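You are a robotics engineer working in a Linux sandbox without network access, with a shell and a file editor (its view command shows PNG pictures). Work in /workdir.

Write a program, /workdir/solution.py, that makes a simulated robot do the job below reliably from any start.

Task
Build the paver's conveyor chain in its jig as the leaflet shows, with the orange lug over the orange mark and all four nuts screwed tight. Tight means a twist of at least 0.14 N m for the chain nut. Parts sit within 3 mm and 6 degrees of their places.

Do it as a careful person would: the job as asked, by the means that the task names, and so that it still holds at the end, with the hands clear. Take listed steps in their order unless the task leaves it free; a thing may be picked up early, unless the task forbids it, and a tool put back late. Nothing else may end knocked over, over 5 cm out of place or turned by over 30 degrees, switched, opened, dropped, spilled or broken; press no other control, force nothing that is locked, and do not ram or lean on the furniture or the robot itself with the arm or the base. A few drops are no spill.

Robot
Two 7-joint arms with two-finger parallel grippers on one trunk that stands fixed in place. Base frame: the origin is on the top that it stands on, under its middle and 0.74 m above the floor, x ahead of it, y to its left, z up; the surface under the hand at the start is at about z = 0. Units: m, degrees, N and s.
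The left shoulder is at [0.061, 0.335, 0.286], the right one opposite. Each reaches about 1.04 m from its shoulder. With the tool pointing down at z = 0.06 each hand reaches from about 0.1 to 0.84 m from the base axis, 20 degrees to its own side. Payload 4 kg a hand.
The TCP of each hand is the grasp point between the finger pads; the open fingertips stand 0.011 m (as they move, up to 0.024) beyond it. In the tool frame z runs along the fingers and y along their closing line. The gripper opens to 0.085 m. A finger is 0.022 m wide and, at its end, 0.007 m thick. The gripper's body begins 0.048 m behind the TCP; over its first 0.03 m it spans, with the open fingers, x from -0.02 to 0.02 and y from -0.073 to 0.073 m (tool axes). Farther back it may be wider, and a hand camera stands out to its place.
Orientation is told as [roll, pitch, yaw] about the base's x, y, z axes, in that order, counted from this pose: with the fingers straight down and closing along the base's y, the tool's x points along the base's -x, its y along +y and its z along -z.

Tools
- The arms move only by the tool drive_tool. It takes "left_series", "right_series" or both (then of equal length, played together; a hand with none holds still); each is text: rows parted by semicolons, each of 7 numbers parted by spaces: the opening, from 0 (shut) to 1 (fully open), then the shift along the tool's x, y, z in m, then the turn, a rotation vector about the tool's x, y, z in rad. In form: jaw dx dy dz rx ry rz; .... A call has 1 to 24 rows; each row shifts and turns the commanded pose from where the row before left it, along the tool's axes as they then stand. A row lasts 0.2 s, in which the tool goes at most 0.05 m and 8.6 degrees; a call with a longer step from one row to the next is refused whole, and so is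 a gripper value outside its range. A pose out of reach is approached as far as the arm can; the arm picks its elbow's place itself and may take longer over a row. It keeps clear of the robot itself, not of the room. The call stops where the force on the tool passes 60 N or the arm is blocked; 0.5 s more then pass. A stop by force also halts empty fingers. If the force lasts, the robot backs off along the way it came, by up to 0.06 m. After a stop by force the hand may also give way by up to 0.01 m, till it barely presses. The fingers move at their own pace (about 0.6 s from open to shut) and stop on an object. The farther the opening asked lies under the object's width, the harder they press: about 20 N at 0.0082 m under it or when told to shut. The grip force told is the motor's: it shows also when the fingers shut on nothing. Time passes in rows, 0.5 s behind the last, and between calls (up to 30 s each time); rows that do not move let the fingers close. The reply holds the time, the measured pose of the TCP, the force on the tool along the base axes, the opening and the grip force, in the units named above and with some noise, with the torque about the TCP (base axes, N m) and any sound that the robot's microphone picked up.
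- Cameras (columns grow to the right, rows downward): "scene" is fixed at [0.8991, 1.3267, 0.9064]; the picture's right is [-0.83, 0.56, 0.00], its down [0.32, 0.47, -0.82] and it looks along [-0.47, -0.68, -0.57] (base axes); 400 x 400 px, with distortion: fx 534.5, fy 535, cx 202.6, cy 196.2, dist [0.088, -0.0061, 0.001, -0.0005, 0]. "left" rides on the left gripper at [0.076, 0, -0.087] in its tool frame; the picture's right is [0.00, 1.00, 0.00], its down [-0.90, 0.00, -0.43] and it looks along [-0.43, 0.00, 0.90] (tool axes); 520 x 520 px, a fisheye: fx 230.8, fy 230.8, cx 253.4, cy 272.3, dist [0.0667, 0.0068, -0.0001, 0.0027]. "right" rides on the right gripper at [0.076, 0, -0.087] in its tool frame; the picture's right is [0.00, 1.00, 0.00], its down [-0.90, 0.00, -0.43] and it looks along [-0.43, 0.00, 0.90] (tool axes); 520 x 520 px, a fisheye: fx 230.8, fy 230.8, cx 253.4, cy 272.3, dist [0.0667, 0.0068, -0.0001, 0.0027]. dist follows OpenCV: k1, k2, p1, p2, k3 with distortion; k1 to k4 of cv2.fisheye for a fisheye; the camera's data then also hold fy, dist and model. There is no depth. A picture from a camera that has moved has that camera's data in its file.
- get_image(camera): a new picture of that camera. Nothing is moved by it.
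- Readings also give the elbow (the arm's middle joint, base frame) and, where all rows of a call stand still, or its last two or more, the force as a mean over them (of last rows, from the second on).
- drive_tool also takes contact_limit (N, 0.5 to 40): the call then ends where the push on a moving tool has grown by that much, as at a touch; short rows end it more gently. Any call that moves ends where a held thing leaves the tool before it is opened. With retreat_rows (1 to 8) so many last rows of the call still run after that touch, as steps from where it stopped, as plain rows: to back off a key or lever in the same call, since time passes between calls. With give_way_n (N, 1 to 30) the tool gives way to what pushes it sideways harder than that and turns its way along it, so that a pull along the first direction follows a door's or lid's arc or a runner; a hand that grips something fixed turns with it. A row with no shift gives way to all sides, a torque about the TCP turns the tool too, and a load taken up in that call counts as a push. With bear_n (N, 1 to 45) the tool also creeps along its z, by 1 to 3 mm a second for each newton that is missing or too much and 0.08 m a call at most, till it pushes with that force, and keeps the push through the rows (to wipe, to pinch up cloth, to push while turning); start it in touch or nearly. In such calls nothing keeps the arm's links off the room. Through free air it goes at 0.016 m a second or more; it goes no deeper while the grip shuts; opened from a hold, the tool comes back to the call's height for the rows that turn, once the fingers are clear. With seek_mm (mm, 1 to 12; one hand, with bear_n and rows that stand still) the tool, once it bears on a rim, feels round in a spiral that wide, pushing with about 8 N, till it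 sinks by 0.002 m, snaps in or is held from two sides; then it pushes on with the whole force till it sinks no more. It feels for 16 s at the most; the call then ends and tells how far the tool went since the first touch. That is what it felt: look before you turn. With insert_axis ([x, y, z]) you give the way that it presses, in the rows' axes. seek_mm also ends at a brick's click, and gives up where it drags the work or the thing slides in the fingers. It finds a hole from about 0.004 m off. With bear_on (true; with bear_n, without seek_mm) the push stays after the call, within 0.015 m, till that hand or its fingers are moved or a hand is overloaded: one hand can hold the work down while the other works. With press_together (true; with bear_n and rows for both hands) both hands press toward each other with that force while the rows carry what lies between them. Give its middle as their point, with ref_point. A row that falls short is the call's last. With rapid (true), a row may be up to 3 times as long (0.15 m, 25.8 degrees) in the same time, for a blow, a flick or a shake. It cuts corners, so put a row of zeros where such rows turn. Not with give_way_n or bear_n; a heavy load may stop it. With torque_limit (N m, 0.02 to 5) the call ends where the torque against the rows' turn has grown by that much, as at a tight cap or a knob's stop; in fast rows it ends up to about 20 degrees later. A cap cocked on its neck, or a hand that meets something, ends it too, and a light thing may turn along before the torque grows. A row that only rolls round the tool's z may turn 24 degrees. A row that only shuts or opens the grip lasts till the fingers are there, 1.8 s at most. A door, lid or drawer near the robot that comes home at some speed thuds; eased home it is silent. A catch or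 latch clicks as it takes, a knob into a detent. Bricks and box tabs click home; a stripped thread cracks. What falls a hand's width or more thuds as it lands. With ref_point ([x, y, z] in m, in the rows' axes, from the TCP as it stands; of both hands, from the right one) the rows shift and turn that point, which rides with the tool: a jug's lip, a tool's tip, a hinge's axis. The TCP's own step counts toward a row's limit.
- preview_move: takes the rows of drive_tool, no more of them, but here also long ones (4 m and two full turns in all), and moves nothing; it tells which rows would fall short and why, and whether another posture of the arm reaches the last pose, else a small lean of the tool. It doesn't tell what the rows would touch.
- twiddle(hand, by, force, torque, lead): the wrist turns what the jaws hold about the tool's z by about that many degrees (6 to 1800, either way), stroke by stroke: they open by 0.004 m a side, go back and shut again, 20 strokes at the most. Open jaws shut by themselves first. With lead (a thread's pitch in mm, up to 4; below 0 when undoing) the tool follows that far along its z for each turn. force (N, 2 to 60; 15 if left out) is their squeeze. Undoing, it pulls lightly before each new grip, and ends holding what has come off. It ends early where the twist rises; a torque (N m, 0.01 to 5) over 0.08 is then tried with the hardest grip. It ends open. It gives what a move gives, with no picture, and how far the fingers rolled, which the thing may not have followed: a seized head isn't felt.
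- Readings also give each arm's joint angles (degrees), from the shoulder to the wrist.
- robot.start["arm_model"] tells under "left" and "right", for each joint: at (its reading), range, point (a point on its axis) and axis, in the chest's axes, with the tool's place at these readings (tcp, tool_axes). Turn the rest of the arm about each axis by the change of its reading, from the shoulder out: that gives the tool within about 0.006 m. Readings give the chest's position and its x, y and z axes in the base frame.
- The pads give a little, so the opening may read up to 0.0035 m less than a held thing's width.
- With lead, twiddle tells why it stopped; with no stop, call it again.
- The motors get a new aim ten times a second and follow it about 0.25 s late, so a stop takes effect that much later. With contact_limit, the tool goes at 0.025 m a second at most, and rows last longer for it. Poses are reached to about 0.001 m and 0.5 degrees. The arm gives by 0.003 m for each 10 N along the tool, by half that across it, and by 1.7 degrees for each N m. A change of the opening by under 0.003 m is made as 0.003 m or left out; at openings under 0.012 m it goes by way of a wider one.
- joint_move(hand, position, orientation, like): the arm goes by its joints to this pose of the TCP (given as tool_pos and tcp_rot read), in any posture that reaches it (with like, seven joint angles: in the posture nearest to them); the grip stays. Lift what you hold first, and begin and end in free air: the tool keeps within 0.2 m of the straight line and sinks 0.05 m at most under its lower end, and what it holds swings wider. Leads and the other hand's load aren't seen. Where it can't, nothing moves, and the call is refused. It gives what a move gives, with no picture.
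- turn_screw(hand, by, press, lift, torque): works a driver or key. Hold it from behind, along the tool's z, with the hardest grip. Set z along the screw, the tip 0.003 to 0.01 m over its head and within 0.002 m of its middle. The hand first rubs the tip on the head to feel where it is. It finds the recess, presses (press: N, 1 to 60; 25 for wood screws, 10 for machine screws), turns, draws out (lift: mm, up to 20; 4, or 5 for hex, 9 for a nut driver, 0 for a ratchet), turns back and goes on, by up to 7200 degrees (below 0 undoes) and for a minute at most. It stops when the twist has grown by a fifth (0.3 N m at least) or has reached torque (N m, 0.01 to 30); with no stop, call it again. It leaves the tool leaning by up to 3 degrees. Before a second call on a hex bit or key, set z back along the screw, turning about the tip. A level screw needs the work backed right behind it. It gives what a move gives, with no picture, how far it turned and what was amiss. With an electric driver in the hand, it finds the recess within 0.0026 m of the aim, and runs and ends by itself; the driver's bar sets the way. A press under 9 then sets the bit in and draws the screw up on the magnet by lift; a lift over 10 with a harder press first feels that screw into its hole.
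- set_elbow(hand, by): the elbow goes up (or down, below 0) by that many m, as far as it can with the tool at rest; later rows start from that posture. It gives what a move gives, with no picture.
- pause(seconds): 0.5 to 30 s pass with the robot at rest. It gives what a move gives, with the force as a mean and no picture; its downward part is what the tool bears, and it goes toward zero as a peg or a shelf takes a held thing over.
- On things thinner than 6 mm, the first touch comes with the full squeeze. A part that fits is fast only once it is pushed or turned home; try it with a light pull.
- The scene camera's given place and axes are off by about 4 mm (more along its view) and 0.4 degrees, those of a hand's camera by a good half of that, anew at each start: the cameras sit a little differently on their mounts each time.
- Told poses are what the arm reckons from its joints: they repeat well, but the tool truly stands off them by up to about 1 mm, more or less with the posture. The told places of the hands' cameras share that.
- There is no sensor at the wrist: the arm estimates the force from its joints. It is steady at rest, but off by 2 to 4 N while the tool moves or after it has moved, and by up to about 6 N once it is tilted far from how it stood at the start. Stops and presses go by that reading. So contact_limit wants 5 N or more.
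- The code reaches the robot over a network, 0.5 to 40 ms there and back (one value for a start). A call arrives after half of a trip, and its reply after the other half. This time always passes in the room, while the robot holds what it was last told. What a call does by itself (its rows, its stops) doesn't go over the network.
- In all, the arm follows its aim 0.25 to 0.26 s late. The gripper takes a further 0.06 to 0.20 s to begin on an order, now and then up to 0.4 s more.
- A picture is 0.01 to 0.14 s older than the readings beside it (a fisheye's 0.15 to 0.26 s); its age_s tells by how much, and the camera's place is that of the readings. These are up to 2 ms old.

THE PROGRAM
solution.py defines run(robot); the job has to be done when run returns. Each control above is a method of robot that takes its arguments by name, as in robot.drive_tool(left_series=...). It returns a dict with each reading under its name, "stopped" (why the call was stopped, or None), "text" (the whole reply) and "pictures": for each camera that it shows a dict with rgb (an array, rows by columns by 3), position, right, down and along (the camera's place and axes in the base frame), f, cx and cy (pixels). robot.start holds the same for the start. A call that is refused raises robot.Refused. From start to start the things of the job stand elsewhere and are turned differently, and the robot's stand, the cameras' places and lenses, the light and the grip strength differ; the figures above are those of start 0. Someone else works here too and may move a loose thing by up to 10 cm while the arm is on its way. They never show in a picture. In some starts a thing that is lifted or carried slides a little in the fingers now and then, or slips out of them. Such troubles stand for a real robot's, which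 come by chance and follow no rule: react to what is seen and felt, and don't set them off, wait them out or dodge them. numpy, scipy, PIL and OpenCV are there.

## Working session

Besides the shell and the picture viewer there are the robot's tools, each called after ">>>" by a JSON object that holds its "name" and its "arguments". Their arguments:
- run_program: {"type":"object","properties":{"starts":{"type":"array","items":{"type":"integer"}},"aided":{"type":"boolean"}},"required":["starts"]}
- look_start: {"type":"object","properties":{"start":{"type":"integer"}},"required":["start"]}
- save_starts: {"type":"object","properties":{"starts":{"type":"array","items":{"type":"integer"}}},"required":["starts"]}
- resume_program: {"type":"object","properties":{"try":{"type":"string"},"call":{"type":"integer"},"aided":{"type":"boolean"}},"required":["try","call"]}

Start 0 reads:
time_s: 0.0
left_tool_pos: [0.4037, 0.4798, 0.3331]
left_tcp_rot: [0.1, 0.1, 0.0]
left_wrist_force: [0.0, 0.0, 0.0]
left_torque: [0.0, 0.0, 0.0]
left_grip_width: 0.0852
left_grip_force: 0.0
left_joint angles: [9.7, 10.0, 40.4, 92.7, -6.4, 79.7, -148.6]
left_elbow: [0.137, 0.324, 0.7]
right_tool_pos: [0.3745, 0.0335, 0.2902]
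right_tcp_rot: [0.0, 0.0, 0.1]
right_wrist_force: [0.0, 0.0, 0.0]
right_torque: [0.0, 0.0, 0.0]
right_grip_width: 0.0852
right_grip_force: 0.1
right_joint angles: [49.0, 24.4, 0.0, 78.3, 0.0, 77.3, 131.1]
right_elbow: [0.1779, -0.2019, 0.6691]
chest position: [0.0001, 0.0001, 0.2858]
chest axes: [[1.0, 0.0004, 0.0], [-0.0004, 1.0, 0.0], [0.0, 0.0, 1.0]]
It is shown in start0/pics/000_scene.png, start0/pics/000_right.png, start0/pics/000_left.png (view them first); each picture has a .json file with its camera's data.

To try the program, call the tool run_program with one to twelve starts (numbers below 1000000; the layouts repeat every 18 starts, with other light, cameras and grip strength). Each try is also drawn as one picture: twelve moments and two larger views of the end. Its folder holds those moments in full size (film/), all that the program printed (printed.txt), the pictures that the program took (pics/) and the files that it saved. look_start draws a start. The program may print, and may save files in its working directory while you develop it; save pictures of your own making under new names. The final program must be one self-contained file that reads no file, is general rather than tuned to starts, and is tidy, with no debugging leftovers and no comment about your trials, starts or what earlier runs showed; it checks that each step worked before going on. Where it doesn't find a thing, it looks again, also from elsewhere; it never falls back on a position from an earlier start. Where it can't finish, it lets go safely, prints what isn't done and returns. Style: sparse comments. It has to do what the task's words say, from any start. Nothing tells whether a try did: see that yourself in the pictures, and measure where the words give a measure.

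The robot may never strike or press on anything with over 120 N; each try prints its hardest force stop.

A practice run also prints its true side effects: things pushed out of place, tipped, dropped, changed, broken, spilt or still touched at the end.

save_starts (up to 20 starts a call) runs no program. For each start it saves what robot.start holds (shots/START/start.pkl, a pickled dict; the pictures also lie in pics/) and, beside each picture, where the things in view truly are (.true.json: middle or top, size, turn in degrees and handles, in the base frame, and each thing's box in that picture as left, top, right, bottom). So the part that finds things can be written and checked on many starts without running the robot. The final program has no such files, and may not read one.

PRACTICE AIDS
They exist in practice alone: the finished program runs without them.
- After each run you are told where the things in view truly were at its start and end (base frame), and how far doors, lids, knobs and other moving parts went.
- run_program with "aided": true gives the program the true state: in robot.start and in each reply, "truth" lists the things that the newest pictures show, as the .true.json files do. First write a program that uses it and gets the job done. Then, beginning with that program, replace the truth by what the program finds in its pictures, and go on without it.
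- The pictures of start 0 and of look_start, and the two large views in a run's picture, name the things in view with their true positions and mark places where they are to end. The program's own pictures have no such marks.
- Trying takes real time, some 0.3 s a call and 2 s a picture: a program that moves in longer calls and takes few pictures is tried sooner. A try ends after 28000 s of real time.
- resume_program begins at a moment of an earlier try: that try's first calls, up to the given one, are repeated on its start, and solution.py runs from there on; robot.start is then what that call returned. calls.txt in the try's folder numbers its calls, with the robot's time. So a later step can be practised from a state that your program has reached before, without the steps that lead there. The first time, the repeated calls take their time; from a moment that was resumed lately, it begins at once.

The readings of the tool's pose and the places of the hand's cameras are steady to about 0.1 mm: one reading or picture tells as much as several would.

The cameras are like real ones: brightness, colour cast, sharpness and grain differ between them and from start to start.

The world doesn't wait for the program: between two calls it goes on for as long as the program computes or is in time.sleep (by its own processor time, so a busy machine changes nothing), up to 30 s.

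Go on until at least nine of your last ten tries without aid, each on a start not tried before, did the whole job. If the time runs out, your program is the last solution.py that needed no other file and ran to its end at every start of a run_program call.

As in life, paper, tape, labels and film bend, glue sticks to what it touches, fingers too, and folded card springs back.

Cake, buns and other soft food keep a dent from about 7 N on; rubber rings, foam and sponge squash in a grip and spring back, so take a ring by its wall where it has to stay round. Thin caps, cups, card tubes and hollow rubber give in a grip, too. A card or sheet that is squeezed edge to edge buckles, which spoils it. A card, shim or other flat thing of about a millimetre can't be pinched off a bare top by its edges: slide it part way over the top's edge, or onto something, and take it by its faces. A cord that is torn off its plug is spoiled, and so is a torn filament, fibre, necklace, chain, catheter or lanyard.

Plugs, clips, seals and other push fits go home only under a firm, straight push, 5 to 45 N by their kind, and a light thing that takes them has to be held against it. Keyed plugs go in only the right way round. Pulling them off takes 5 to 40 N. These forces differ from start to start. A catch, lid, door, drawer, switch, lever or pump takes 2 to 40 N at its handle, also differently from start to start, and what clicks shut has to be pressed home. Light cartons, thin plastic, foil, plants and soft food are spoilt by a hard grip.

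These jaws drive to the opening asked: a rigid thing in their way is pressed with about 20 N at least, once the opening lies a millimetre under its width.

```bash
cd /workdir && ls -laR . | head -50 && cat start0/pics/*.json && nproc && free -g && python3 -c "import cv2, scipy, numpy; print(cv2.__version__, scipy.__version__, numpy.__version__)"
```

```text
.:
total 16
drwxr-xr-x  4 agent agent 4096 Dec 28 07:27 .
drwxr-xr-x 22 root  root  4096 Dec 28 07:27 ..
drwxr-xr-x  2 agent agent 4096 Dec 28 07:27 pics
drwxr-xr-x  3 agent agent 4096 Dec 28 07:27 start0

./pics:
total 8
drwxr-xr-x 2 agent agent 4096 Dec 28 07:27 .
drwxr-xr-x 4 agent agent 4096 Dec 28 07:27 ..

./start0:
total 12
drwxr-xr-x 3 agent agent 4096 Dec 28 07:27 .
drwxr-xr-x 4 agent agent 4096 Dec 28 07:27 ..
drwxr-xr-x 2 agent agent 4096 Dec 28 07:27 pics

./start0/pics:
total 1096
drwxr-xr-x 2 agent agent   4096 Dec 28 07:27 .
drwxr-xr-x 3 agent agent   4096 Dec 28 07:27 ..
-rw-r--r-- 1 agent agent    266 Jan  1  1970 000_left.json
-rw-r--r-- 1 agent agent 422860 Jan  1  1970 000_left.png
-rw-r--r-- 1 agent agent    272 Jan  1  1970 000_right.json
-rw-r--r-- 1 agent agent 425919 Jan  1  1970 000_right.png
-rw-r--r-- 1 agent agent    272 Jan  1  1970 000_scene.json
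-rw-r--r-- 1 agent agent 249703 Jan  1  1970 000_scene.png
{"position": [0.3272, 0.4801, 0.4199], "right": [-0.0018, 1.0, 0.0016], "down": [0.9029, 0.001, 0.43], "along": [0.43, 0.0023, -0.9029], "f": 230.8, "cx": 253.4, "cy": 272.3, "fy": 230.8, "dist": [0.0667, 0.0068, -0.0001, 0.0027], "model": "fisheye", "age_s": 0.235}{"position": [0.2987, 0.0332, 0.3774], "right": [-0.0024, 1.0, -0.0005], "down": [0.9024, 0.0024, 0.4309], "along": [0.4309, 0.0006, -0.9024], "f": 230.8, "cx": 253.4, "cy": 272.3, "fy": 230.8, "dist": [0.0667, 0.0068, -0.0001, 0.0027], "model": "fisheye", "age_s": 0.229}{"position": [0.8991, 1.3267, 0.9064], "right": [-0.826, 0.5637, 0.0], "down": [0.3185, 0.4667, -0.825], "along": [-0.465, -0.6815, -0.5651], "f": 534.5, "cx": 202.6, "cy": 196.2, "fy": 535.0, "dist": [0.088, -0.0061, 0.001, -0.0005, 0], "model": "radial", "age_s": 0.065}2
               total        used        free      shared  buff/cache   available
Mem:               3           0           3           0           0           3
Swap:              0           0           0
4.12.0 1.16.1 2.3.5
```

View /workdir/start0/pics/000_scene.png

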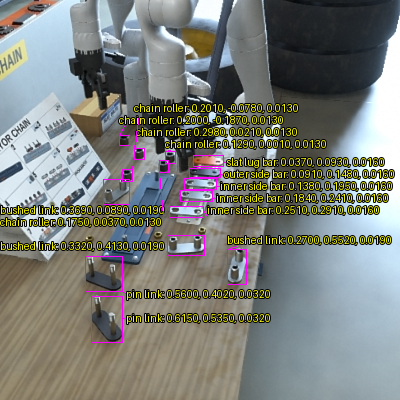

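View /workdir/start0/pics/000_right.png

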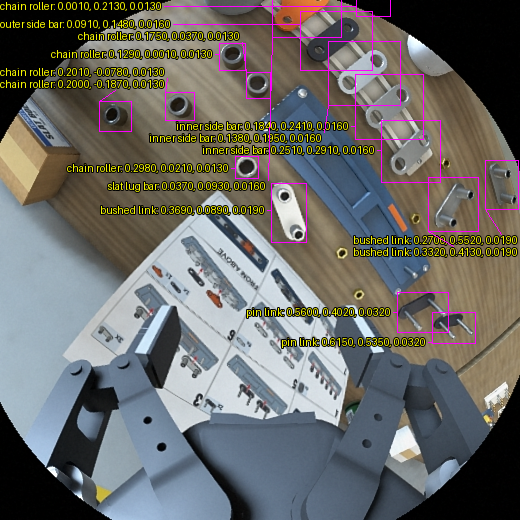

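View /workdir/start0/pics/000_left.png

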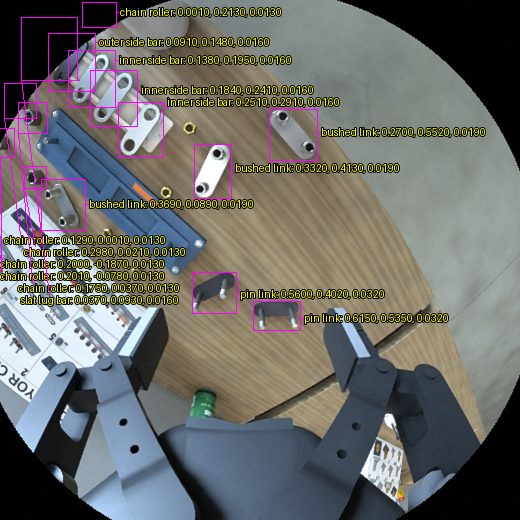

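>>> {"name": "save_starts", "arguments": {"starts": [0,1,2,3,4,5,6,7,8,9,10,11,12,13,14,15,16,17]}}

```text
shots/0: start.pkl, pics/000_scene.true.json, pics/000_right.true.json, pics/000_left.true.json
shots/1: start.pkl, pics/000_scene.true.json, pics/000_right.true.json, pics/000_left.true.json
shots/2: start.pkl, pics/000_scene.true.json, pics/000_right.true.json, pics/000_left.true.json
shots/3: start.pkl, pics/000_scene.true.json, pics/000_right.true.json, pics/000_left.true.json
shots/4: start.pkl, pics/000_scene.true.json, pics/000_right.true.json, pics/000_left.true.json
shots/5: start.pkl, pics/000_scene.true.json, pics/000_right.true.json, pics/000_left.true.json
shots/6: start.pkl, pics/000_scene.true.json, pics/000_right.true.json, pics/000_left.true.json
shots/7: start.pkl, pics/000_scene.true.json, pics/000_right.true.json, pics/000_left.true.json
shots/8: start.pkl, pics/000_scene.true.json, pics/000_right.true.json, pics/000_left.true.json
shots/9: start.pkl, pics/000_scene.true.json, pics/000_right.true.json, pics/000_left.true.json
shots/10: start.pkl, pics/000_scene.true.json, pics/000_right.true.json, pics/000_left.true.json
shots/11: start.pkl, pics/000_scene.true.json, pics/000_right.true.json, pics/000_left.true.json
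shots/12: start.pkl, pics/000_scene.true.json, pics/000_right.true.json, pics/000_left.true.json
shots/13: start.pkl, pics/000_scene.true.json, pics/000_right.true.json, pics/000_left.true.json
shots/14: start.pkl, pics/000_scene.true.json, pics/000_right.true.json, pics/000_left.true.json
shots/15: start.pkl, pics/000_scene.true.json, pics/000_right.true.json, pics/000_left.true.json
shots/16: start.pkl, pics/000_scene.true.json, pics/000_right.true.json, pics/000_left.true.json
shots/17: start.pkl, pics/000_scene.true.json, pics/000_right.true.json, pics/000_left.true.json
```

```bash
cd /workdir && ls -la shots/0 shots/0/pics && cat shots/0/pics/000_scene.true.json && echo && python3 -c "
import pickle
d=pickle.load(open('shots/0/start.pkl','rb'))
for k,v in d.items():
    if k=='pictures':
        for c,p in v.items():
            print(c,{a:(b if a!='rgb' else b.shape) for a,b in p.items()})
    else: print(k,repr(v))
"
```

```text
shots/0:
total 2072
drwxr-xr-x  3 agent agent    4096 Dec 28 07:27 .
drwxr-xr-x 20 agent agent    4096 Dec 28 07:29 ..
drwxr-xr-x  2 agent agent    4096 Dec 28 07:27 pics
-rw-r--r--  1 agent agent 2107336 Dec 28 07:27 start.pkl

shots/0/pics:
total 1080
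drwxr-xr-x 2 agent agent   4096 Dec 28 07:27 .
drwxr-xr-x 3 agent agent   4096 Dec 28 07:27 ..
-rw-r--r-- 1 agent agent    266 Jan  1  1970 000_left.json
-rw-r--r-- 1 agent agent 417504 Jan  1  1970 000_left.png
-rw-r--r-- 1 agent agent   2735 Jan  1  1970 000_left.true.json
-rw-r--r-- 1 agent agent    272 Jan  1  1970 000_right.json
-rw-r--r-- 1 agent agent 417847 Jan  1  1970 000_right.png
-rw-r--r-- 1 agent agent   2749 Jan  1  1970 000_right.true.json
-rw-r--r-- 1 agent agent    272 Jan  1  1970 000_scene.json
-rw-r--r-- 1 agent agent 233195 Jan  1  1970 000_scene.png
-rw-r--r-- 1 agent agent   2731 Jan  1  1970 000_scene.true.json
{"time_s": 0.0, "things": [{"name": "pin link", "centre": [0.56, 0.402, 0.032], "size": [0.1, 0.036, 0.064], "yaw": 119.0, "tilt": 0, "foot_top_z": [0.0, 0.064], "box": [85, 256, 122, 291]}, {"name": "pin link", "centre": [0.615, 0.535, 0.032], "size": [0.1, 0.036, 0.064], "yaw": -86.0, "tilt": 0, "foot_top_z": [0.0, 0.064], "box": [91, 296, 122, 342]}, {"name": "bushed link", "centre": [0.369, 0.089, 0.019], "size": [0.1, 0.036, 0.038], "yaw": 22.0, "tilt": 0, "foot_top_z": [0.0, 0.038], "box": [103, 179, 129, 204]}, {"name": "inner side bar", "centre": [0.251, 0.291, 0.016], "size": [0.1, 0.036, 0.006], "yaw": -42.0, "tilt": 0, "foot_top_z": [0.013, 0.019], "box": [169, 206, 203, 217]}, {"name": "bushed link", "centre": [0.27, 0.552, 0.019], "size": [0.1, 0.036, 0.038], "yaw": 42.0, "tilt": 0, "foot_top_z": [0.0, 0.038], "box": [227, 249, 246, 284]}, {"name": "inner side bar", "centre": [0.184, 0.241, 0.016], "size": [0.1, 0.036, 0.006], "yaw": -45.0, "tilt": 0, "foot_top_z": [0.013, 0.019], "box": [180, 190, 212, 201]}, {"name": "bushed link", "centre": [0.332, 0.413, 0.019], "size": [0.1, 0.036, 0.038], "yaw": 152.0, "tilt": 0, "foot_top_z":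 [0.0, 0.038], "box": [167, 235, 204, 255]}, {"name": "inner side bar", "centre": [0.138, 0.195, 0.016], "size": [0.1, 0.036, 0.006], "yaw": -45.0, "tilt": 0, "foot_top_z": [0.013, 0.019], "box": [184, 178, 216, 189]}, {"name": "chain roller", "centre": [0.001, 0.213, 0.013], "size": [0.032, 0.032, 0.025], "yaw": 45.0, "tilt": 0, "foot_top_z": [0.0, 0.025]}, {"name": "chain roller", "centre": [0.129, 0.001, 0.013], "size": [0.032, 0.032, 0.025], "yaw": 19.0, "tilt": 0, "foot_top_z": [0.0, 0.025], "box": [165, 151, 175, 163]}, {"name": "chain roller", "centre": [0.298, 0.021, 0.013], "size": [0.032, 0.032, 0.025], "yaw": -134.0, "tilt": 0, "foot_top_z": [0.0, 0.025], "box": [122, 169, 132, 181]}, {"name": "chain roller", "centre": [0.2, -0.187, 0.013], "size": [0.032, 0.032, 0.025], "yaw": 131.0, "tilt": 0, "foot_top_z": [0.0, 0.025], "box": [119, 135, 129, 145]}, {"name": "chain roller", "centre": [0.201, -0.078, 0.013], "size": [0.032, 0.032, 0.025], "yaw": -173.0, "tilt": 0, "foot_top_z": [0.0, 0.025], "box": [134, 148, 144, 159]}, {"name": "chain roller", "centre": [0.175, 0.037, 0.013], "size": [0.032, 0.032, 0.025], "yaw": -49.0, "tilt": 0, "foot_top_z": [0.0, 0.025], "box": [159, 160, 168, 172]}, {"name": "outer side bar", "centre": [0.091, 0.148, 0.016], "size": [0.1, 0.036, 0.006], "yaw": -45.0, "tilt": 0, "foot_top_z": [0.013, 0.019], "box": [189, 168, 220, 177]}, {"name": "slat lug bar", "centre": [0.037, 0.093, 0.016], "size": [0.1, 0.058, 0.006], "yaw": -45.0, "tilt": 0, "foot_top_z": [0.013, 0.019], "box": [193, 155, 223, 166]}]}
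stopped None
text 'time_s: 0.0\nleft_tool_pos: [0.4037, 0.4798, 0.3331]\nleft_tcp_rot: [0.1, 0.1, 0.0]\nleft_wrist_force: [0.0, 0.0, 0.0]\nleft_torque: [0.0, 0.0, 0.0]\nleft_grip_width: 0.0852\nleft_grip_force: 0.0\nleft_joint angles: [9.7, 10.0, 40.4, 92.7, -6.4, 79.7, -148.6]\nleft_elbow: [0.137, 0.324, 0.7]\nright_tool_pos: [0.3745, 0.0335, 0.2902]\nright_tcp_rot: [0.0, 0.0, 0.1]\nright_wrist_force: [0.0, 0.0, 0.0]\nright_torque: [0.0, 0.0, 0.0]\nright_grip_width: 0.0852\nright_grip_force: 0.1\nright_joint angles: [49.0, 24.4, 0.0, 78.3, 0.0, 77.3, 131.1]\nright_elbow: [0.1779, -0.2019, 0.6691]\nchest position: [0.0001, 0.0001, 0.2858]\nchest axes: [[1.0, 0.0004, 0.0], [-0.0004, 1.0, 0.0], [0.0, 0.0, 1.0]]'
time_s 0.0
left_tool_pos [0.4037, 0.4798, 0.3331]
left_tcp_rot [0.1, 0.1, 0.0]
left_wrist_force [0.0, 0.0, 0.0]
left_torque [0.0, 0.0, 0.0]
left_grip_width 0.0852
left_grip_force 0.0
left_joint angles [9.7, 10.0, 40.4, 92.7, -6.4, 79.7, -148.6]
left_elbow [0.137, 0.324, 0.7]
right_tool_pos [0.3745, 0.0335, 0.2902]
right_tcp_rot [0.0, 0.0, 0.1]
right_wrist_force [0.0, 0.0, 0.0]
right_torque [0.0, 0.0, 0.0]
right_grip_width 0.0852
right_grip_force 0.1
right_joint angles [49.0, 24.4, 0.0, 78.3, 0.0, 77.3, 131.1]
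right_elbow [0.1779, -0.2019, 0.6691]
chest position [0.0001, 0.0001, 0.2858]
chest axes [[1.0, 0.0004, 0.0], [-0.0004, 1.0, 0.0], [0.0, 0.0, 1.0]]
scene {'position': array([0.8991, 1.3267, 0.9064]), 'right': array([-0.826 ,  0.5637,  0.    ]), 'down': array([ 0.3185,  0.4667, -0.825 ]), 'along': array([-0.465 , -0.6815, -0.5651]), 'f': 534.5, 'cx': 202.6, 'cy': 196.2, 'fy': 535.0, 'dist': array([ 0.088 , -0.0061,  0.001 , -0.0005,  0.    ]), 'model': 'radial', 'age_s': 0.065, 'rgb': (400, 400, 3)}
right {'position': array([0.2987, 0.0332, 0.3774]), 'right': array([-2.4e-03,  1.0e+00, -5.0e-04]), 'down': array([0.9024, 0.0024, 0.4309]), 'along': array([ 4.309e-01,  6.000e-04, -9.024e-01]), 'f': 230.8, 'cx': 253.4, 'cy': 272.3, 'fy': 230.8, 'dist': array([ 0.0667,  0.0068, -0.0001,  0.0027]), 'model': 'fisheye', 'age_s': 0.229, 'rgb': (520, 520, 3)}
left {'position': array([0.3272, 0.4801, 0.4199]), 'right': array([-0.0018,  1.    ,  0.0016]), 'down': array([0.9029, 0.001 , 0.43  ]), 'along': array([ 0.43  ,  0.0023, -0.9029]), 'f': 230.8, 'cx': 253.4, 'cy': 272.3, 'fy': 230.8, 'dist': array([ 0.0667,  0.0068, -0.0001,  0.0027]), 'model': 'fisheye', 'age_s': 0.235, 'rgb': (520, 520, 3)}
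arm_model {'left': {'at': [9.74, 9.95, 40.39, 92.73, -6.42, 79.73, -148.63], 'range': [[-175.0, 175.0], [-126.0, 126.0], [-175.0, 175.0], [2.0, 145.0], [-175.0, 175.0], [-117.0, 117.0], [-175.0, 175.0]], 'point': [[0.06, 0.33, -0.1283], [0.0609, 0.3353, 0.0], [0.0978, 0.3354, 0.2073], [0.1368, 0.3238, 0.4138], [0.3151, 0.4251, 0.3759], [0.4042, 0.4793, 0.357], [0.4041, 0.4794, 0.1895]], 'axis': [[0.0, 0.0, -1.0], [0.1692, 0.9856, 0.0], [0.1703, -0.0292, 0.985], [-0.5001, 0.8587, 0.112], [0.84, 0.5125, -0.1784], [-0.5205, 0.8538, 0.0019], [-0.0011, 0.0016, -1.0]], 'slides': [False, False, False, False, False, False, False], 'tcp': [0.4039, 0.4796, 0.0475], 'tool_axes': [[-1.0, 0.0001, 0.0011], [0.0001, 1.0, 0.0016], [-0.0011, 0.0016, -1.0]]}, 'right': {'at': [49.01, 24.45, 0.05, 78.28, -0.01, 77.3, 131.08], 'range': [[-175.0, 175.0], [-126.0, 126.0], [-175.0, 175.0], [2.0, 145.0], [-175.0, 175.0], [-117.0, 117.0], [-175.0, 175.0]], 'point': [[0.06, -0.33, -0.1283], [0.0641, -0.3335, 0.0], [0.126, -0.272, 0.1916], [0.1783, -0.2021, 0.3831], [0.307, -0.0445, 0.3371], [0.3747, 0.0335, 0.3138], [0.3745, 0.0335, 0.1464]], 'axis': [[0.0, 0.0, 1.0], [-0.7548, 0.6559, 0.0], [-0.2715, -0.3124, -0.9103], [-0.7543, 0.6565, -0.0003], [-0.6404, -0.7358, 0.2203], [-0.7543, 0.6565, -0.0001], [0.0003, 0.0005, 1.0]], 'slides': [False, False, False, False, False, False, False], 'tcp': [0.3744, 0.0335, 0.0043], 'tool_axes': [[-1.0, -0.0007, 0.0003], [-0.0007, 1.0, -0.0005], [-0.0003, -0.0005, -1.0]]}}
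```

```bash
cd /workdir && mkdir -p tmp && python3 -c "
import cv2, numpy as np
for cam,sz in (('scene',400),('right',520),('left',520)):
    ims=[cv2.imread(f'shots/{i}/pics/000_{cam}.png') for i in range(18)]
    if cam=='scene':
        for k in range(2):
            g=np.vstack([np.hstack(ims[k*9+r*3:k*9+r*3+3]) for r in range(3)])
            cv2.imwrite(f'tmp/{cam}{k}.png',g)
    else:
        for k in range(2):
            g=np.vstack([np.hstack(ims[k*9+r*3:k*9+r*3+3]) for r in range(3)])
            cv2.imwrite(f'tmp/{cam}{k}.png',g)
im=cv2.imread('shots/0/pics/000_right.png'); cv2.imwrite('tmp/a.png',cv2.resize(im,None,fx=2.5,fy=2.5,interpolation=cv2.INTER_CUBIC))
im=cv2.imread('shots/0/pics/000_scene.png'); cv2.imwrite('tmp/b.png',cv2.resize(im,None,fx=3,fy=3,interpolation=cv2.INTER_CUBIC))
"
```

```text
(no output)
```

View /workdir/tmp/a.png

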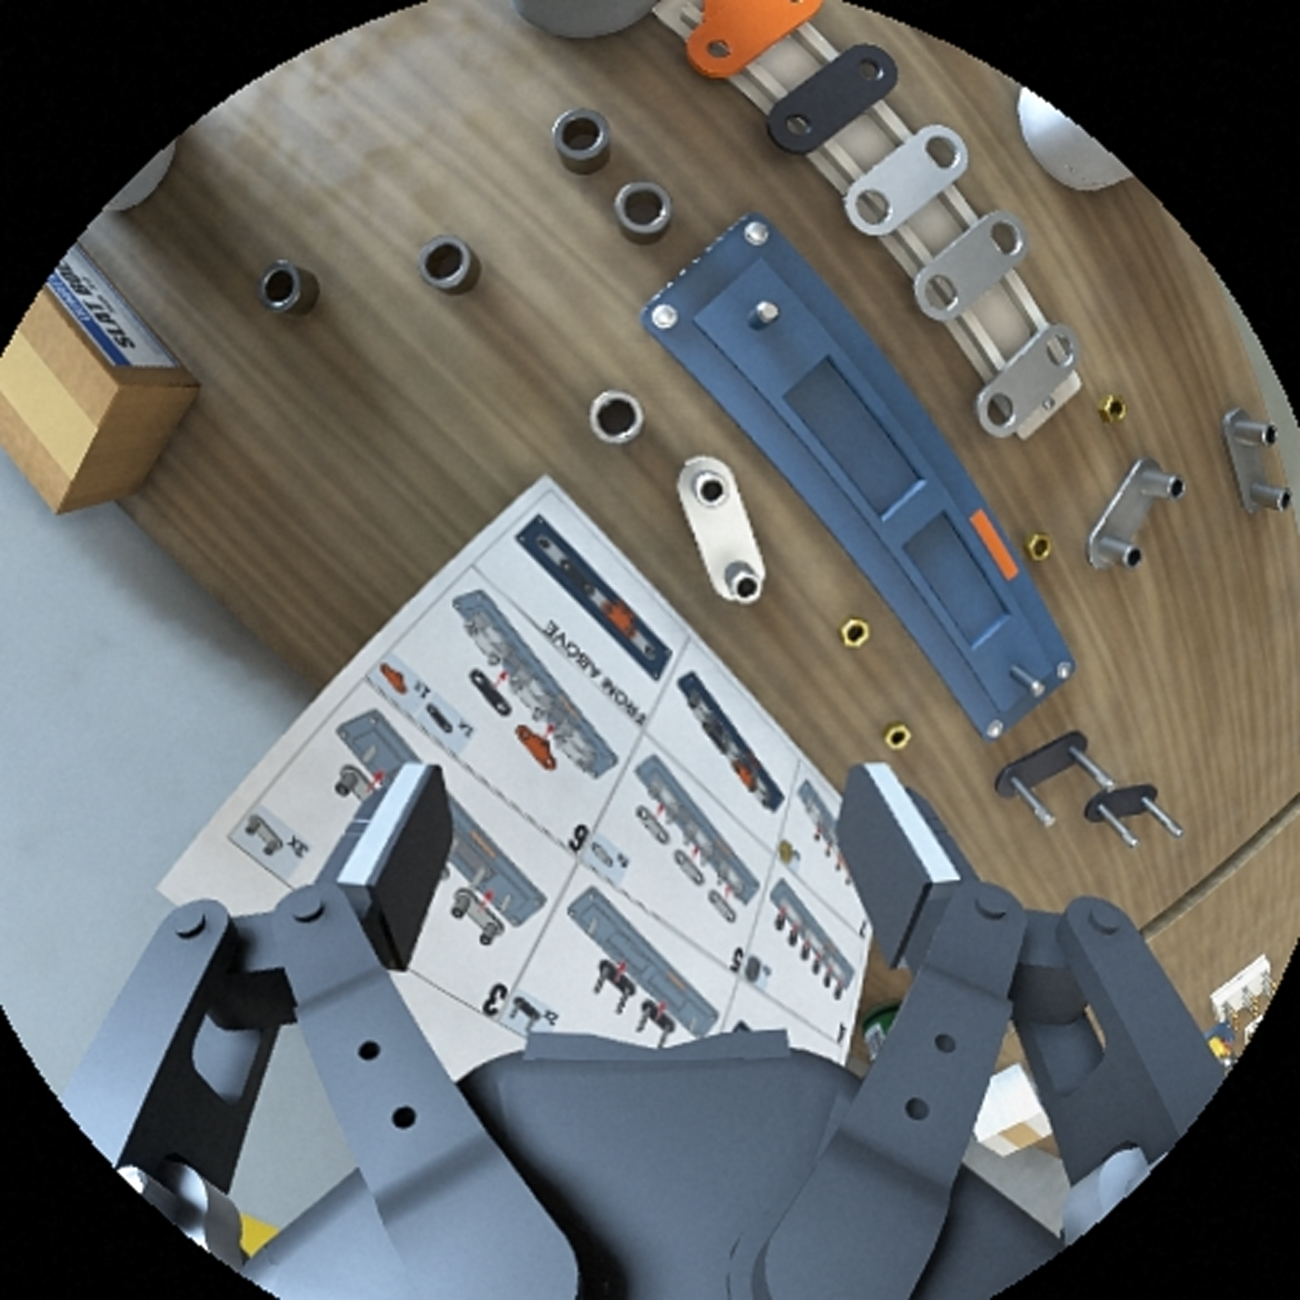

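View /workdir/tmp/b.png

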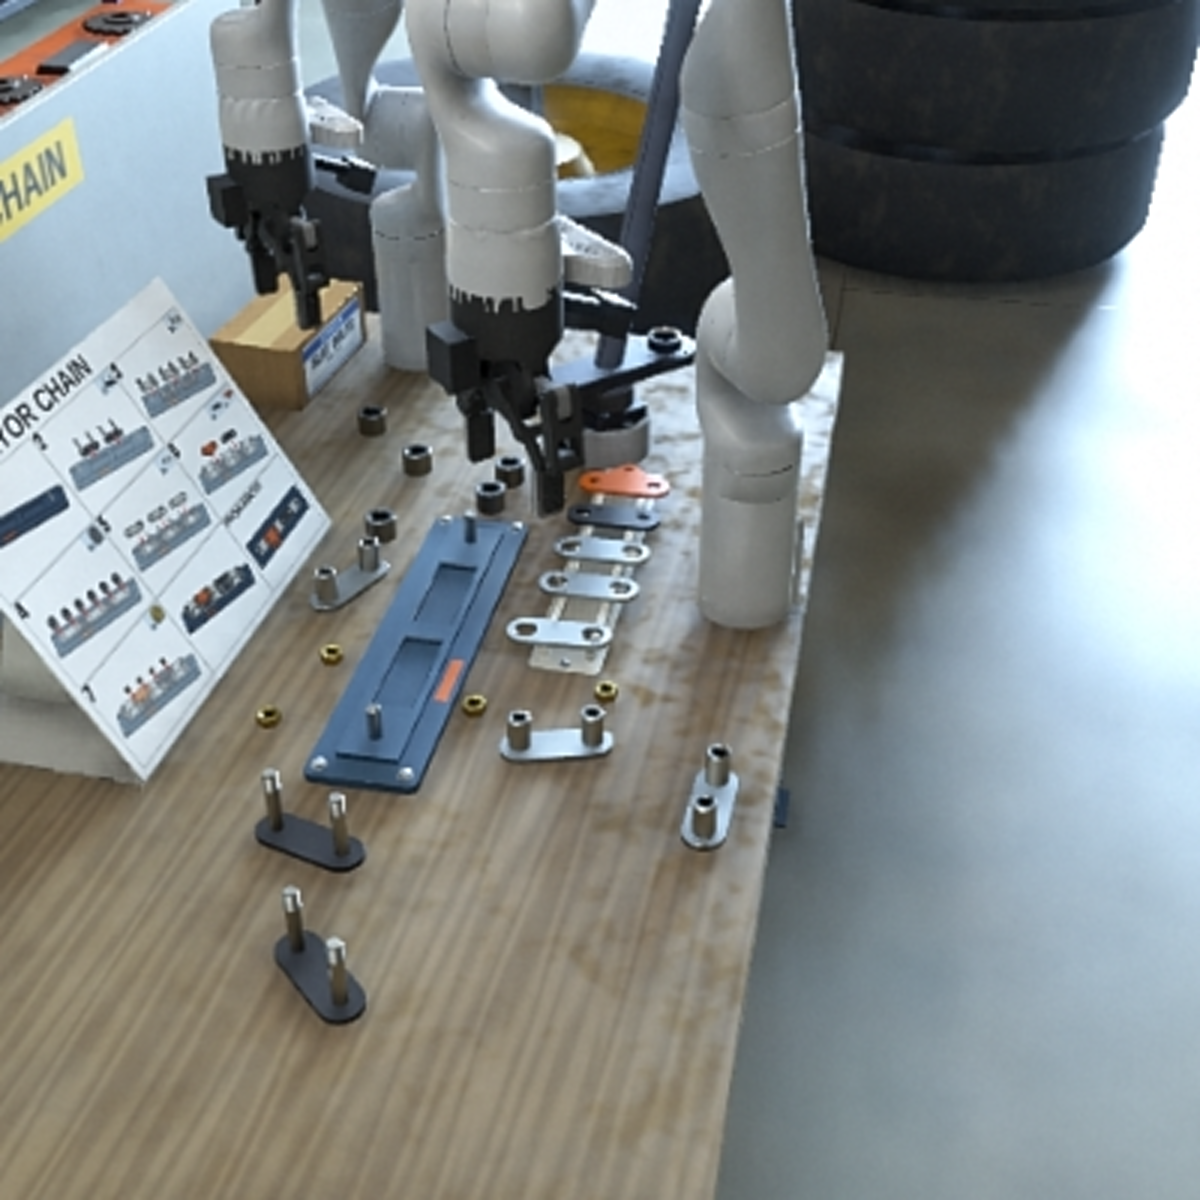

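View /workdir/tmp/scene0.png

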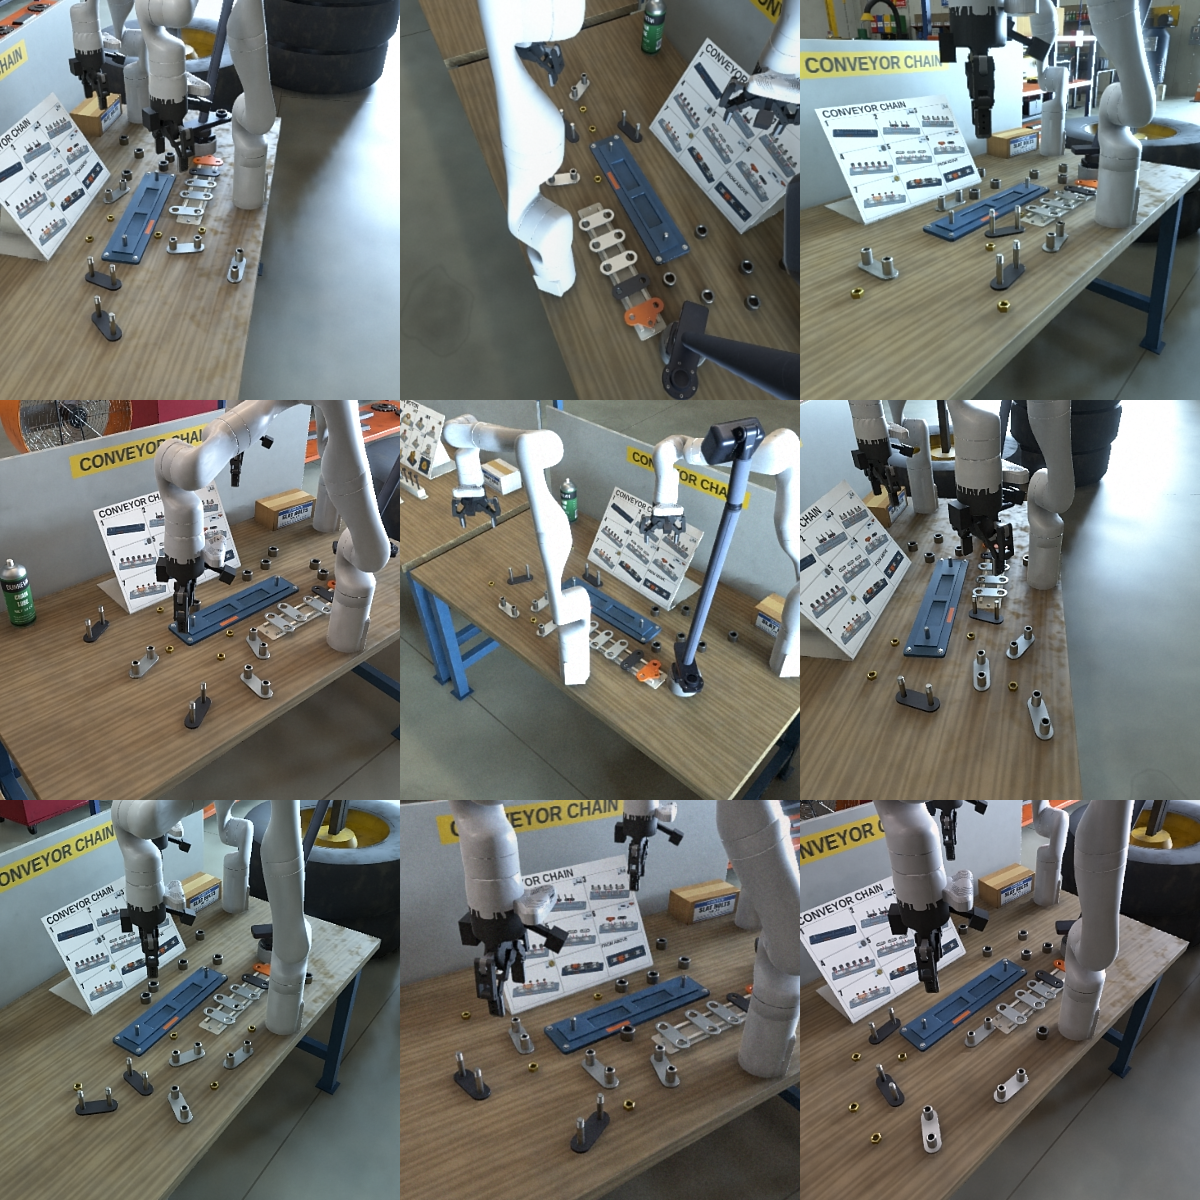

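View /workdir/tmp/scene1.png

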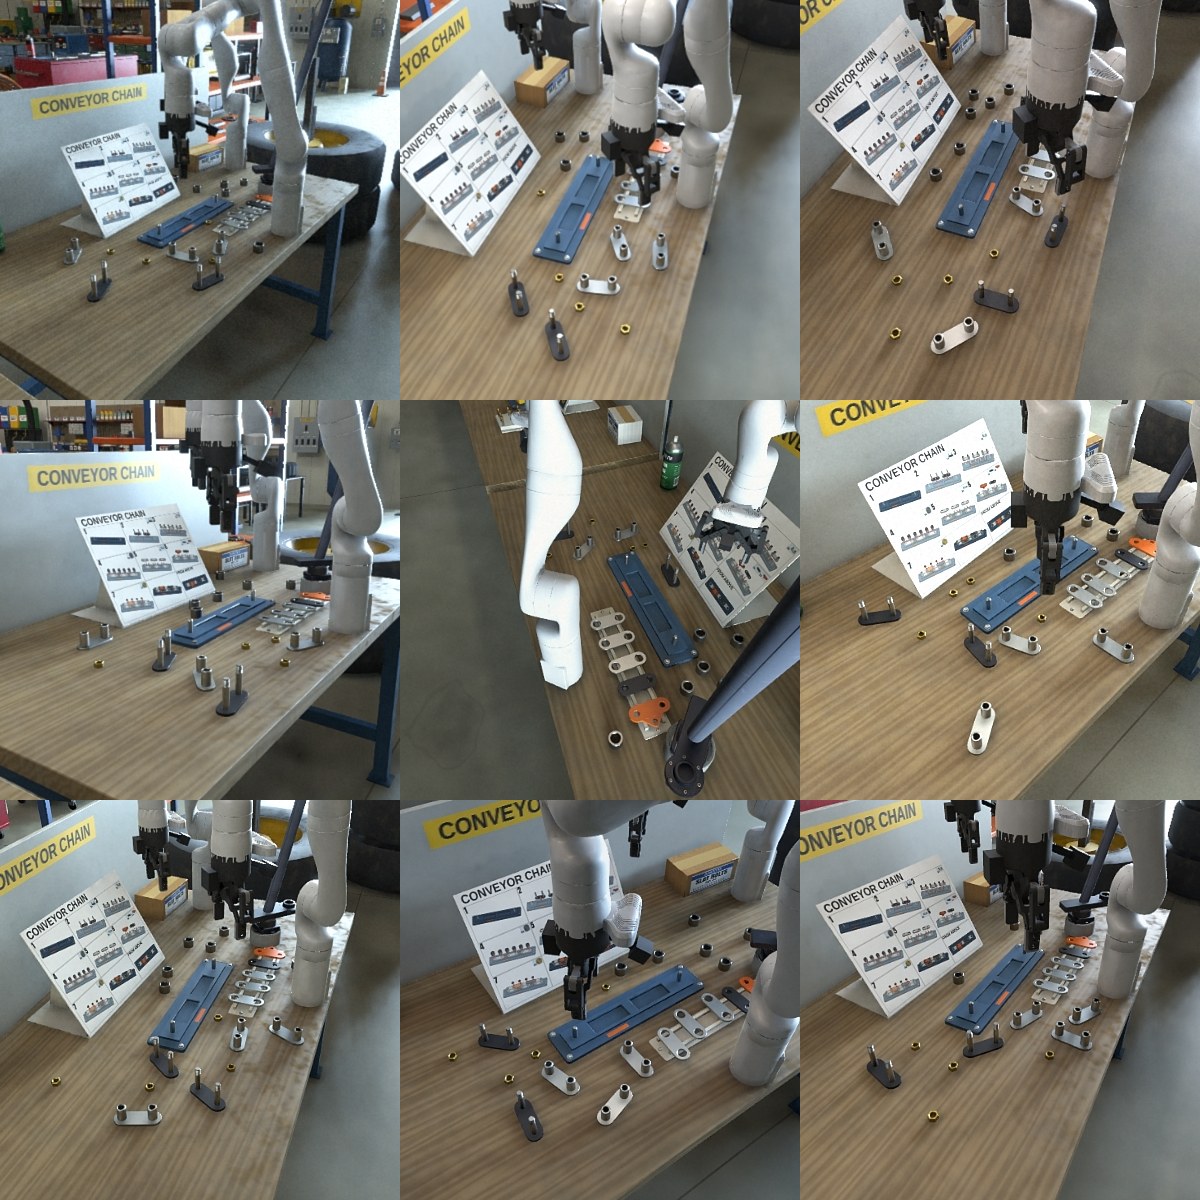

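```bash
cd /workdir && python3 -c "import matplotlib; print(matplotlib.__version__)"; python3 -c "import torch" ; python3 -c "import sklearn"; python3 -c "import numba"; python3 -c "import mujoco"; which gcc g++ cc; python3 --version; pip list 2>/dev/null; python3 -c "
import json,pickle
for s in range(18):
    T={}
    for c in ('scene','left','right'):
        for t in json.load(open(f'shots/{s}/pics/000_{c}.true.json'))['things']:
            T[(t['name'],tuple(t['centre']))]=t
    d=pickle.load(open(f'shots/{s}/start.pkl','rb'))
    print(s,len(T),d['left_tool_pos'],d['left_tcp_rot'],d['right_tool_pos'],d['right_tcp_rot'],d['chest position'])
    if s<3:
        for k,t in sorted(T.items()): print('   ',k,t['yaw'])
    print('   ',set(k[0] for k in T)) if s==17 else None
"
```

```text
Python 3.13.15
0 16 [0.4037, 0.4798, 0.3331] [0.1, 0.1, 0.0] [0.3745, 0.0335, 0.2902] [0.0, 0.0, 0.1] [0.0001, 0.0001, 0.2858]
    ('bushed link', (0.27, 0.552, 0.019)) 42.0
    ('bushed link', (0.332, 0.413, 0.019)) 152.0
    ('bushed link', (0.369, 0.089, 0.019)) 22.0
    ('chain roller', (0.001, 0.213, 0.013)) 45.0
    ('chain roller', (0.129, 0.001, 0.013)) 19.0
    ('chain roller', (0.175, 0.037, 0.013)) -49.0
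    ('chain roller', (0.2, -0.187, 0.013)) 131.0
    ('chain roller', (0.201, -0.078, 0.013)) -173.0
    ('chain roller', (0.298, 0.021, 0.013)) -134.0
    ('inner side bar', (0.138, 0.195, 0.016)) -45.0
    ('inner side bar', (0.184, 0.241, 0.016)) -45.0
    ('inner side bar', (0.251, 0.291, 0.016)) -42.0
    ('outer side bar', (0.091, 0.148, 0.016)) -45.0
    ('pin link', (0.56, 0.402, 0.032)) 119.0
    ('pin link', (0.615, 0.535, 0.032)) -86.0
    ('slat lug bar', (0.037, 0.093, 0.016)) -45.0
1 16 [0.3882, 0.4927, 0.3146] [0.0, 0.0, 0.1] [0.3757, 0.0096, 0.3502] [0.0, -0.1, 0.1] [0.0001, 0.0, 0.2858]
    ('bushed link', (0.327, 0.425, 0.019)) -61.0
    ('bushed link', (0.401, 0.518, 0.019)) 12.0
    ('bushed link', (0.669, 0.507, 0.019)) -8.0
    ('chain roller', (0.129, -0.03, 0.013)) -55.0
    ('chain roller', (0.139, 0.065, 0.013)) -64.0
    ('chain roller', (0.153, -0.131, 0.013)) 99.0
    ('chain roller', (0.234, -0.105, 0.013)) 134.0
    ('chain roller', (0.281, -0.196, 0.013)) 84.0
    ('chain roller', (0.292, 0.02, 0.013)) 77.0
    ('inner side bar', (0.138, 0.195, 0.016)) -45.0
    ('inner side bar', (0.184, 0.241, 0.016)) -45.0
    ('inner side bar', (0.231, 0.288, 0.016)) -45.0
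    ('outer side bar', (0.091, 0.148, 0.016)) -45.0
    ('pin link', (0.497, 0.478, 0.032)) 52.0
    ('pin link', (0.558, 0.299, 0.032)) -122.0
    ('slat lug bar', (0.037, 0.093, 0.016)) -45.0
2 16 [0.4067, 0.6331, 0.3106] [0.0, 0.0, 0.0] [0.3699, 0.0697, 0.3589] [0.1, 0.0, 0.0] [-0.0002, 0.0, 0.2858]
    ('bushed link', (0.233, 0.432, 0.019)) 57.0
    ('bushed link', (0.466, 0.179, 0.019)) 43.0
    ('bushed link', (0.606, 0.498, 0.019)) 136.0
    ('chain roller', (0.076, -0.089, 0.013)) -55.0
    ('chain roller', (0.11, 0.027, 0.013)) -119.0
    ('chain roller', (0.19, -0.032, 0.013)) -124.0
    ('chain roller', (0.327, 0.045, 0.013)) -11.0
    ('chain roller', (0.365, -0.077, 0.013)) 138.0
    ('chain roller', (0.397, 0.127, 0.013)) 41.0
    ('inner side bar', (0.131, 0.187, 0.016)) -44.0
    ('inner side bar', (0.184, 0.241, 0.016)) -45.0
    ('inner side bar', (0.231, 0.288, 0.016)) -45.0
    ('outer side bar', (0.091, 0.148, 0.016)) -45.0
    ('pin link', (0.338, 0.364, 0.032)) 14.0
    ('pin link', (0.356, 0.557, 0.032)) -127.0
    ('slat lug bar', (0.037, 0.093, 0.016)) -45.0
3 16 [0.4371, 0.6121, 0.2664] [0.0, 0.0, 0.0] [0.3743, 0.0285, 0.3243] [-0.1, 0.0, 0.3] [-0.0002, 0.0001, 0.2858]
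4 16 [0.4221, 0.6235, 0.3241] [0.1, -0.1, 0.1] [0.3745, 0.0359, 0.2732] [-0.1, 0.0, -0.2] [-0.0001, -0.0, 0.2858]
5 16 [0.4027, 0.4811, 0.2947] [0.0, 0.0, 0.1] [0.3739, 0.0406, 0.2614] [0.0, 0.0, 0.0] [-0.0002, -0.0001, 0.2858]
6 16 [0.4168, 0.4684, 0.3552] [0.0, -0.1, -0.1] [0.3705, 0.0665, 0.3289] [0.1, -0.1, 0.0] [0.0002, -0.0, 0.2859]
7 16 [0.4934, 0.5699, 0.2723] [0.0, -0.1, 0.0] [0.3718, 0.0576, 0.2693] [0.0, 0.0, 0.1] [0.0001, -0.0001, 0.2858]
8 16 [0.3828, 0.4966, 0.3604] [0.0, 0.0, 0.0] [0.3753, 0.0085, 0.3578] [0.0, 0.1, 0.2] [0.0001, -0.0, 0.2856]
9 16 [0.4136, 0.4721, 0.2696] [0.0, -0.1, 0.0] [0.3736, 0.0438, 0.2545] [0.0, 0.0, 0.0] [0.0, 0.0, 0.2858]
10 16 [0.3981, 0.5631, 0.3558] [0.0, 0.0, 0.1] [0.3756, 0.0142, 0.3486] [0.0, 0.1, 0.0] [-0.0001, -0.0, 0.2857]
11 16 [0.3882, 0.5581, 0.3551] [0.0, 0.1, 0.2] [0.3762, 0.0099, 0.2664] [0.0, 0.0, 0.1] [0.0001, 0.0, 0.2858]
12 16 [0.4388, 0.5217, 0.3059] [0.0, 0.0, 0.1] [0.3756, 0.0015, 0.3371] [0.1, 0.1, -0.1] [-0.0, -0.0, 0.2858]
13 16 [0.4728, 0.5768, 0.2697] [0.0, 0.1, 0.1] [0.371, 0.0609, 0.2343] [0.0, 0.0, 0.0] [0.0001, 0.0001, 0.2857]
14 16 [0.3596, 0.5527, 0.3465] [-0.1, 0.1, 0.0] [0.3759, 0.0251, 0.3352] [0.0, 0.0, 0.0] [0.0, -0.0001, 0.2856]
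15 16 [0.3858, 0.4671, 0.3647] [0.1, -0.1, 0.1] [0.3748, 0.033, 0.2886] [0.0, 0.0, 0.0] [-0.0, 0.0001, 0.2857]
16 16 [0.3957, 0.4865, 0.3608] [0.0, 0.0, 0.0] [0.3751, 0.0279, 0.3545] [0.1, 0.0, 0.0] [-0.0001, 0.0001, 0.286]
17 16 [0.4207, 0.5491, 0.3531] [0.0, 0.1, 0.0] [0.3756, 0.0207, 0.3033] [0.1, -0.1, 0.0] [-0.0, -0.0, 0.2857]
    {'chain roller', 'slat lug bar', 'bushed link', 'inner side bar', 'pin link', 'outer side bar'}Traceback (most recent call last):
  File "<string>", line 1, in <module>
    import matplotlib; print(matplotlib.__version__)
    ^^^^^^^^^^^^^^^^^
ModuleNotFoundError: No module named 'matplotlib'
Traceback (most recent call last):
  File "<string>", line 1, in <module>
    import torch
ModuleNotFoundError: No module named 'torch'
Traceback (most recent call last):
  File "<string>", line 1, in <module>
    import sklearn
ModuleNotFoundError: No module named 'sklearn'
Traceback (most recent call last):
  File "<string>", line 1, in <module>
    import numba
ModuleNotFoundError: No module named 'numba'
which: no gcc in (/usr/local/sbin:/usr/local/bin:/usr/sbin:/usr/bin:/sbin:/bin)
which: no g++ in (/usr/local/sbin:/usr/local/bin:/usr/sbin:/usr/bin:/sbin:/bin)
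which: no cc in (/usr/local/sbin:/usr/local/bin:/usr/sbin:/usr/bin:/sbin:/bin)
```

```bash
cd /workdir && cat > tmp/lay.py <<'E'
import json,pickle,cv2,numpy as np
def truth(s):
    T={}
    for c in ('scene','left','right'):
        for t in json.load(open(f'/workdir/shots/{s}/pics/000_{c}.true.json'))['things']:
            T[(t['name'],tuple(t['centre']))]=t
    return list(T.values())
if __name__=='__main__':
    S=1000
    im=np.full((1100,1200,3),255,np.uint8)
    P=lambda x,y:(int(850-y*S),int(900-x*S))
    for g in np.arange(-.3,.91,.1):
        cv2.line(im,P(g,-.35),P(g,.85),(220,220,220));cv2.line(im,P(-.2,g),P(.9,g),(220,220,220))
        cv2.putText(im,f'{g:.1f}',P(g,.84),0,.4,(0,0,0));cv2.putText(im,f'{g:.1f}',P(-.15,g),0,.4,(0,0,0))
    col={'chain roller':(0,150,0),'slat lug bar':(0,128,255),'bushed link':(255,0,0),'inner side bar':(150,150,150),'pin link':(0,0,255),'outer side bar':(0,0,0)}
    for s in range(18):
        for t in truth(s):
            x,y,z=t['centre'];a=np.radians(t['yaw'])
            if t['name']=='chain roller': cv2.circle(im,P(x,y),16,col[t['name']])
            else: cv2.line(im,P(x-.05*np.cos(a),y-.05*np.sin(a)),P(x+.05*np.cos(a),y+.05*np.sin(a)),col[t['name']],2)
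            cv2.putText(im,str(s),P(x,y),0,.35,(0,0,0))
    for y in(.33,-.33): cv2.circle(im,P(.06,y),47,(0,0,0),2)
    cv2.circle(im,P(0,0),40,(0,0,0),2)
    cv2.imwrite('/workdir/tmp/lay.png',im)
E
python3 tmp/lay.py
```

```text
(no output)
```

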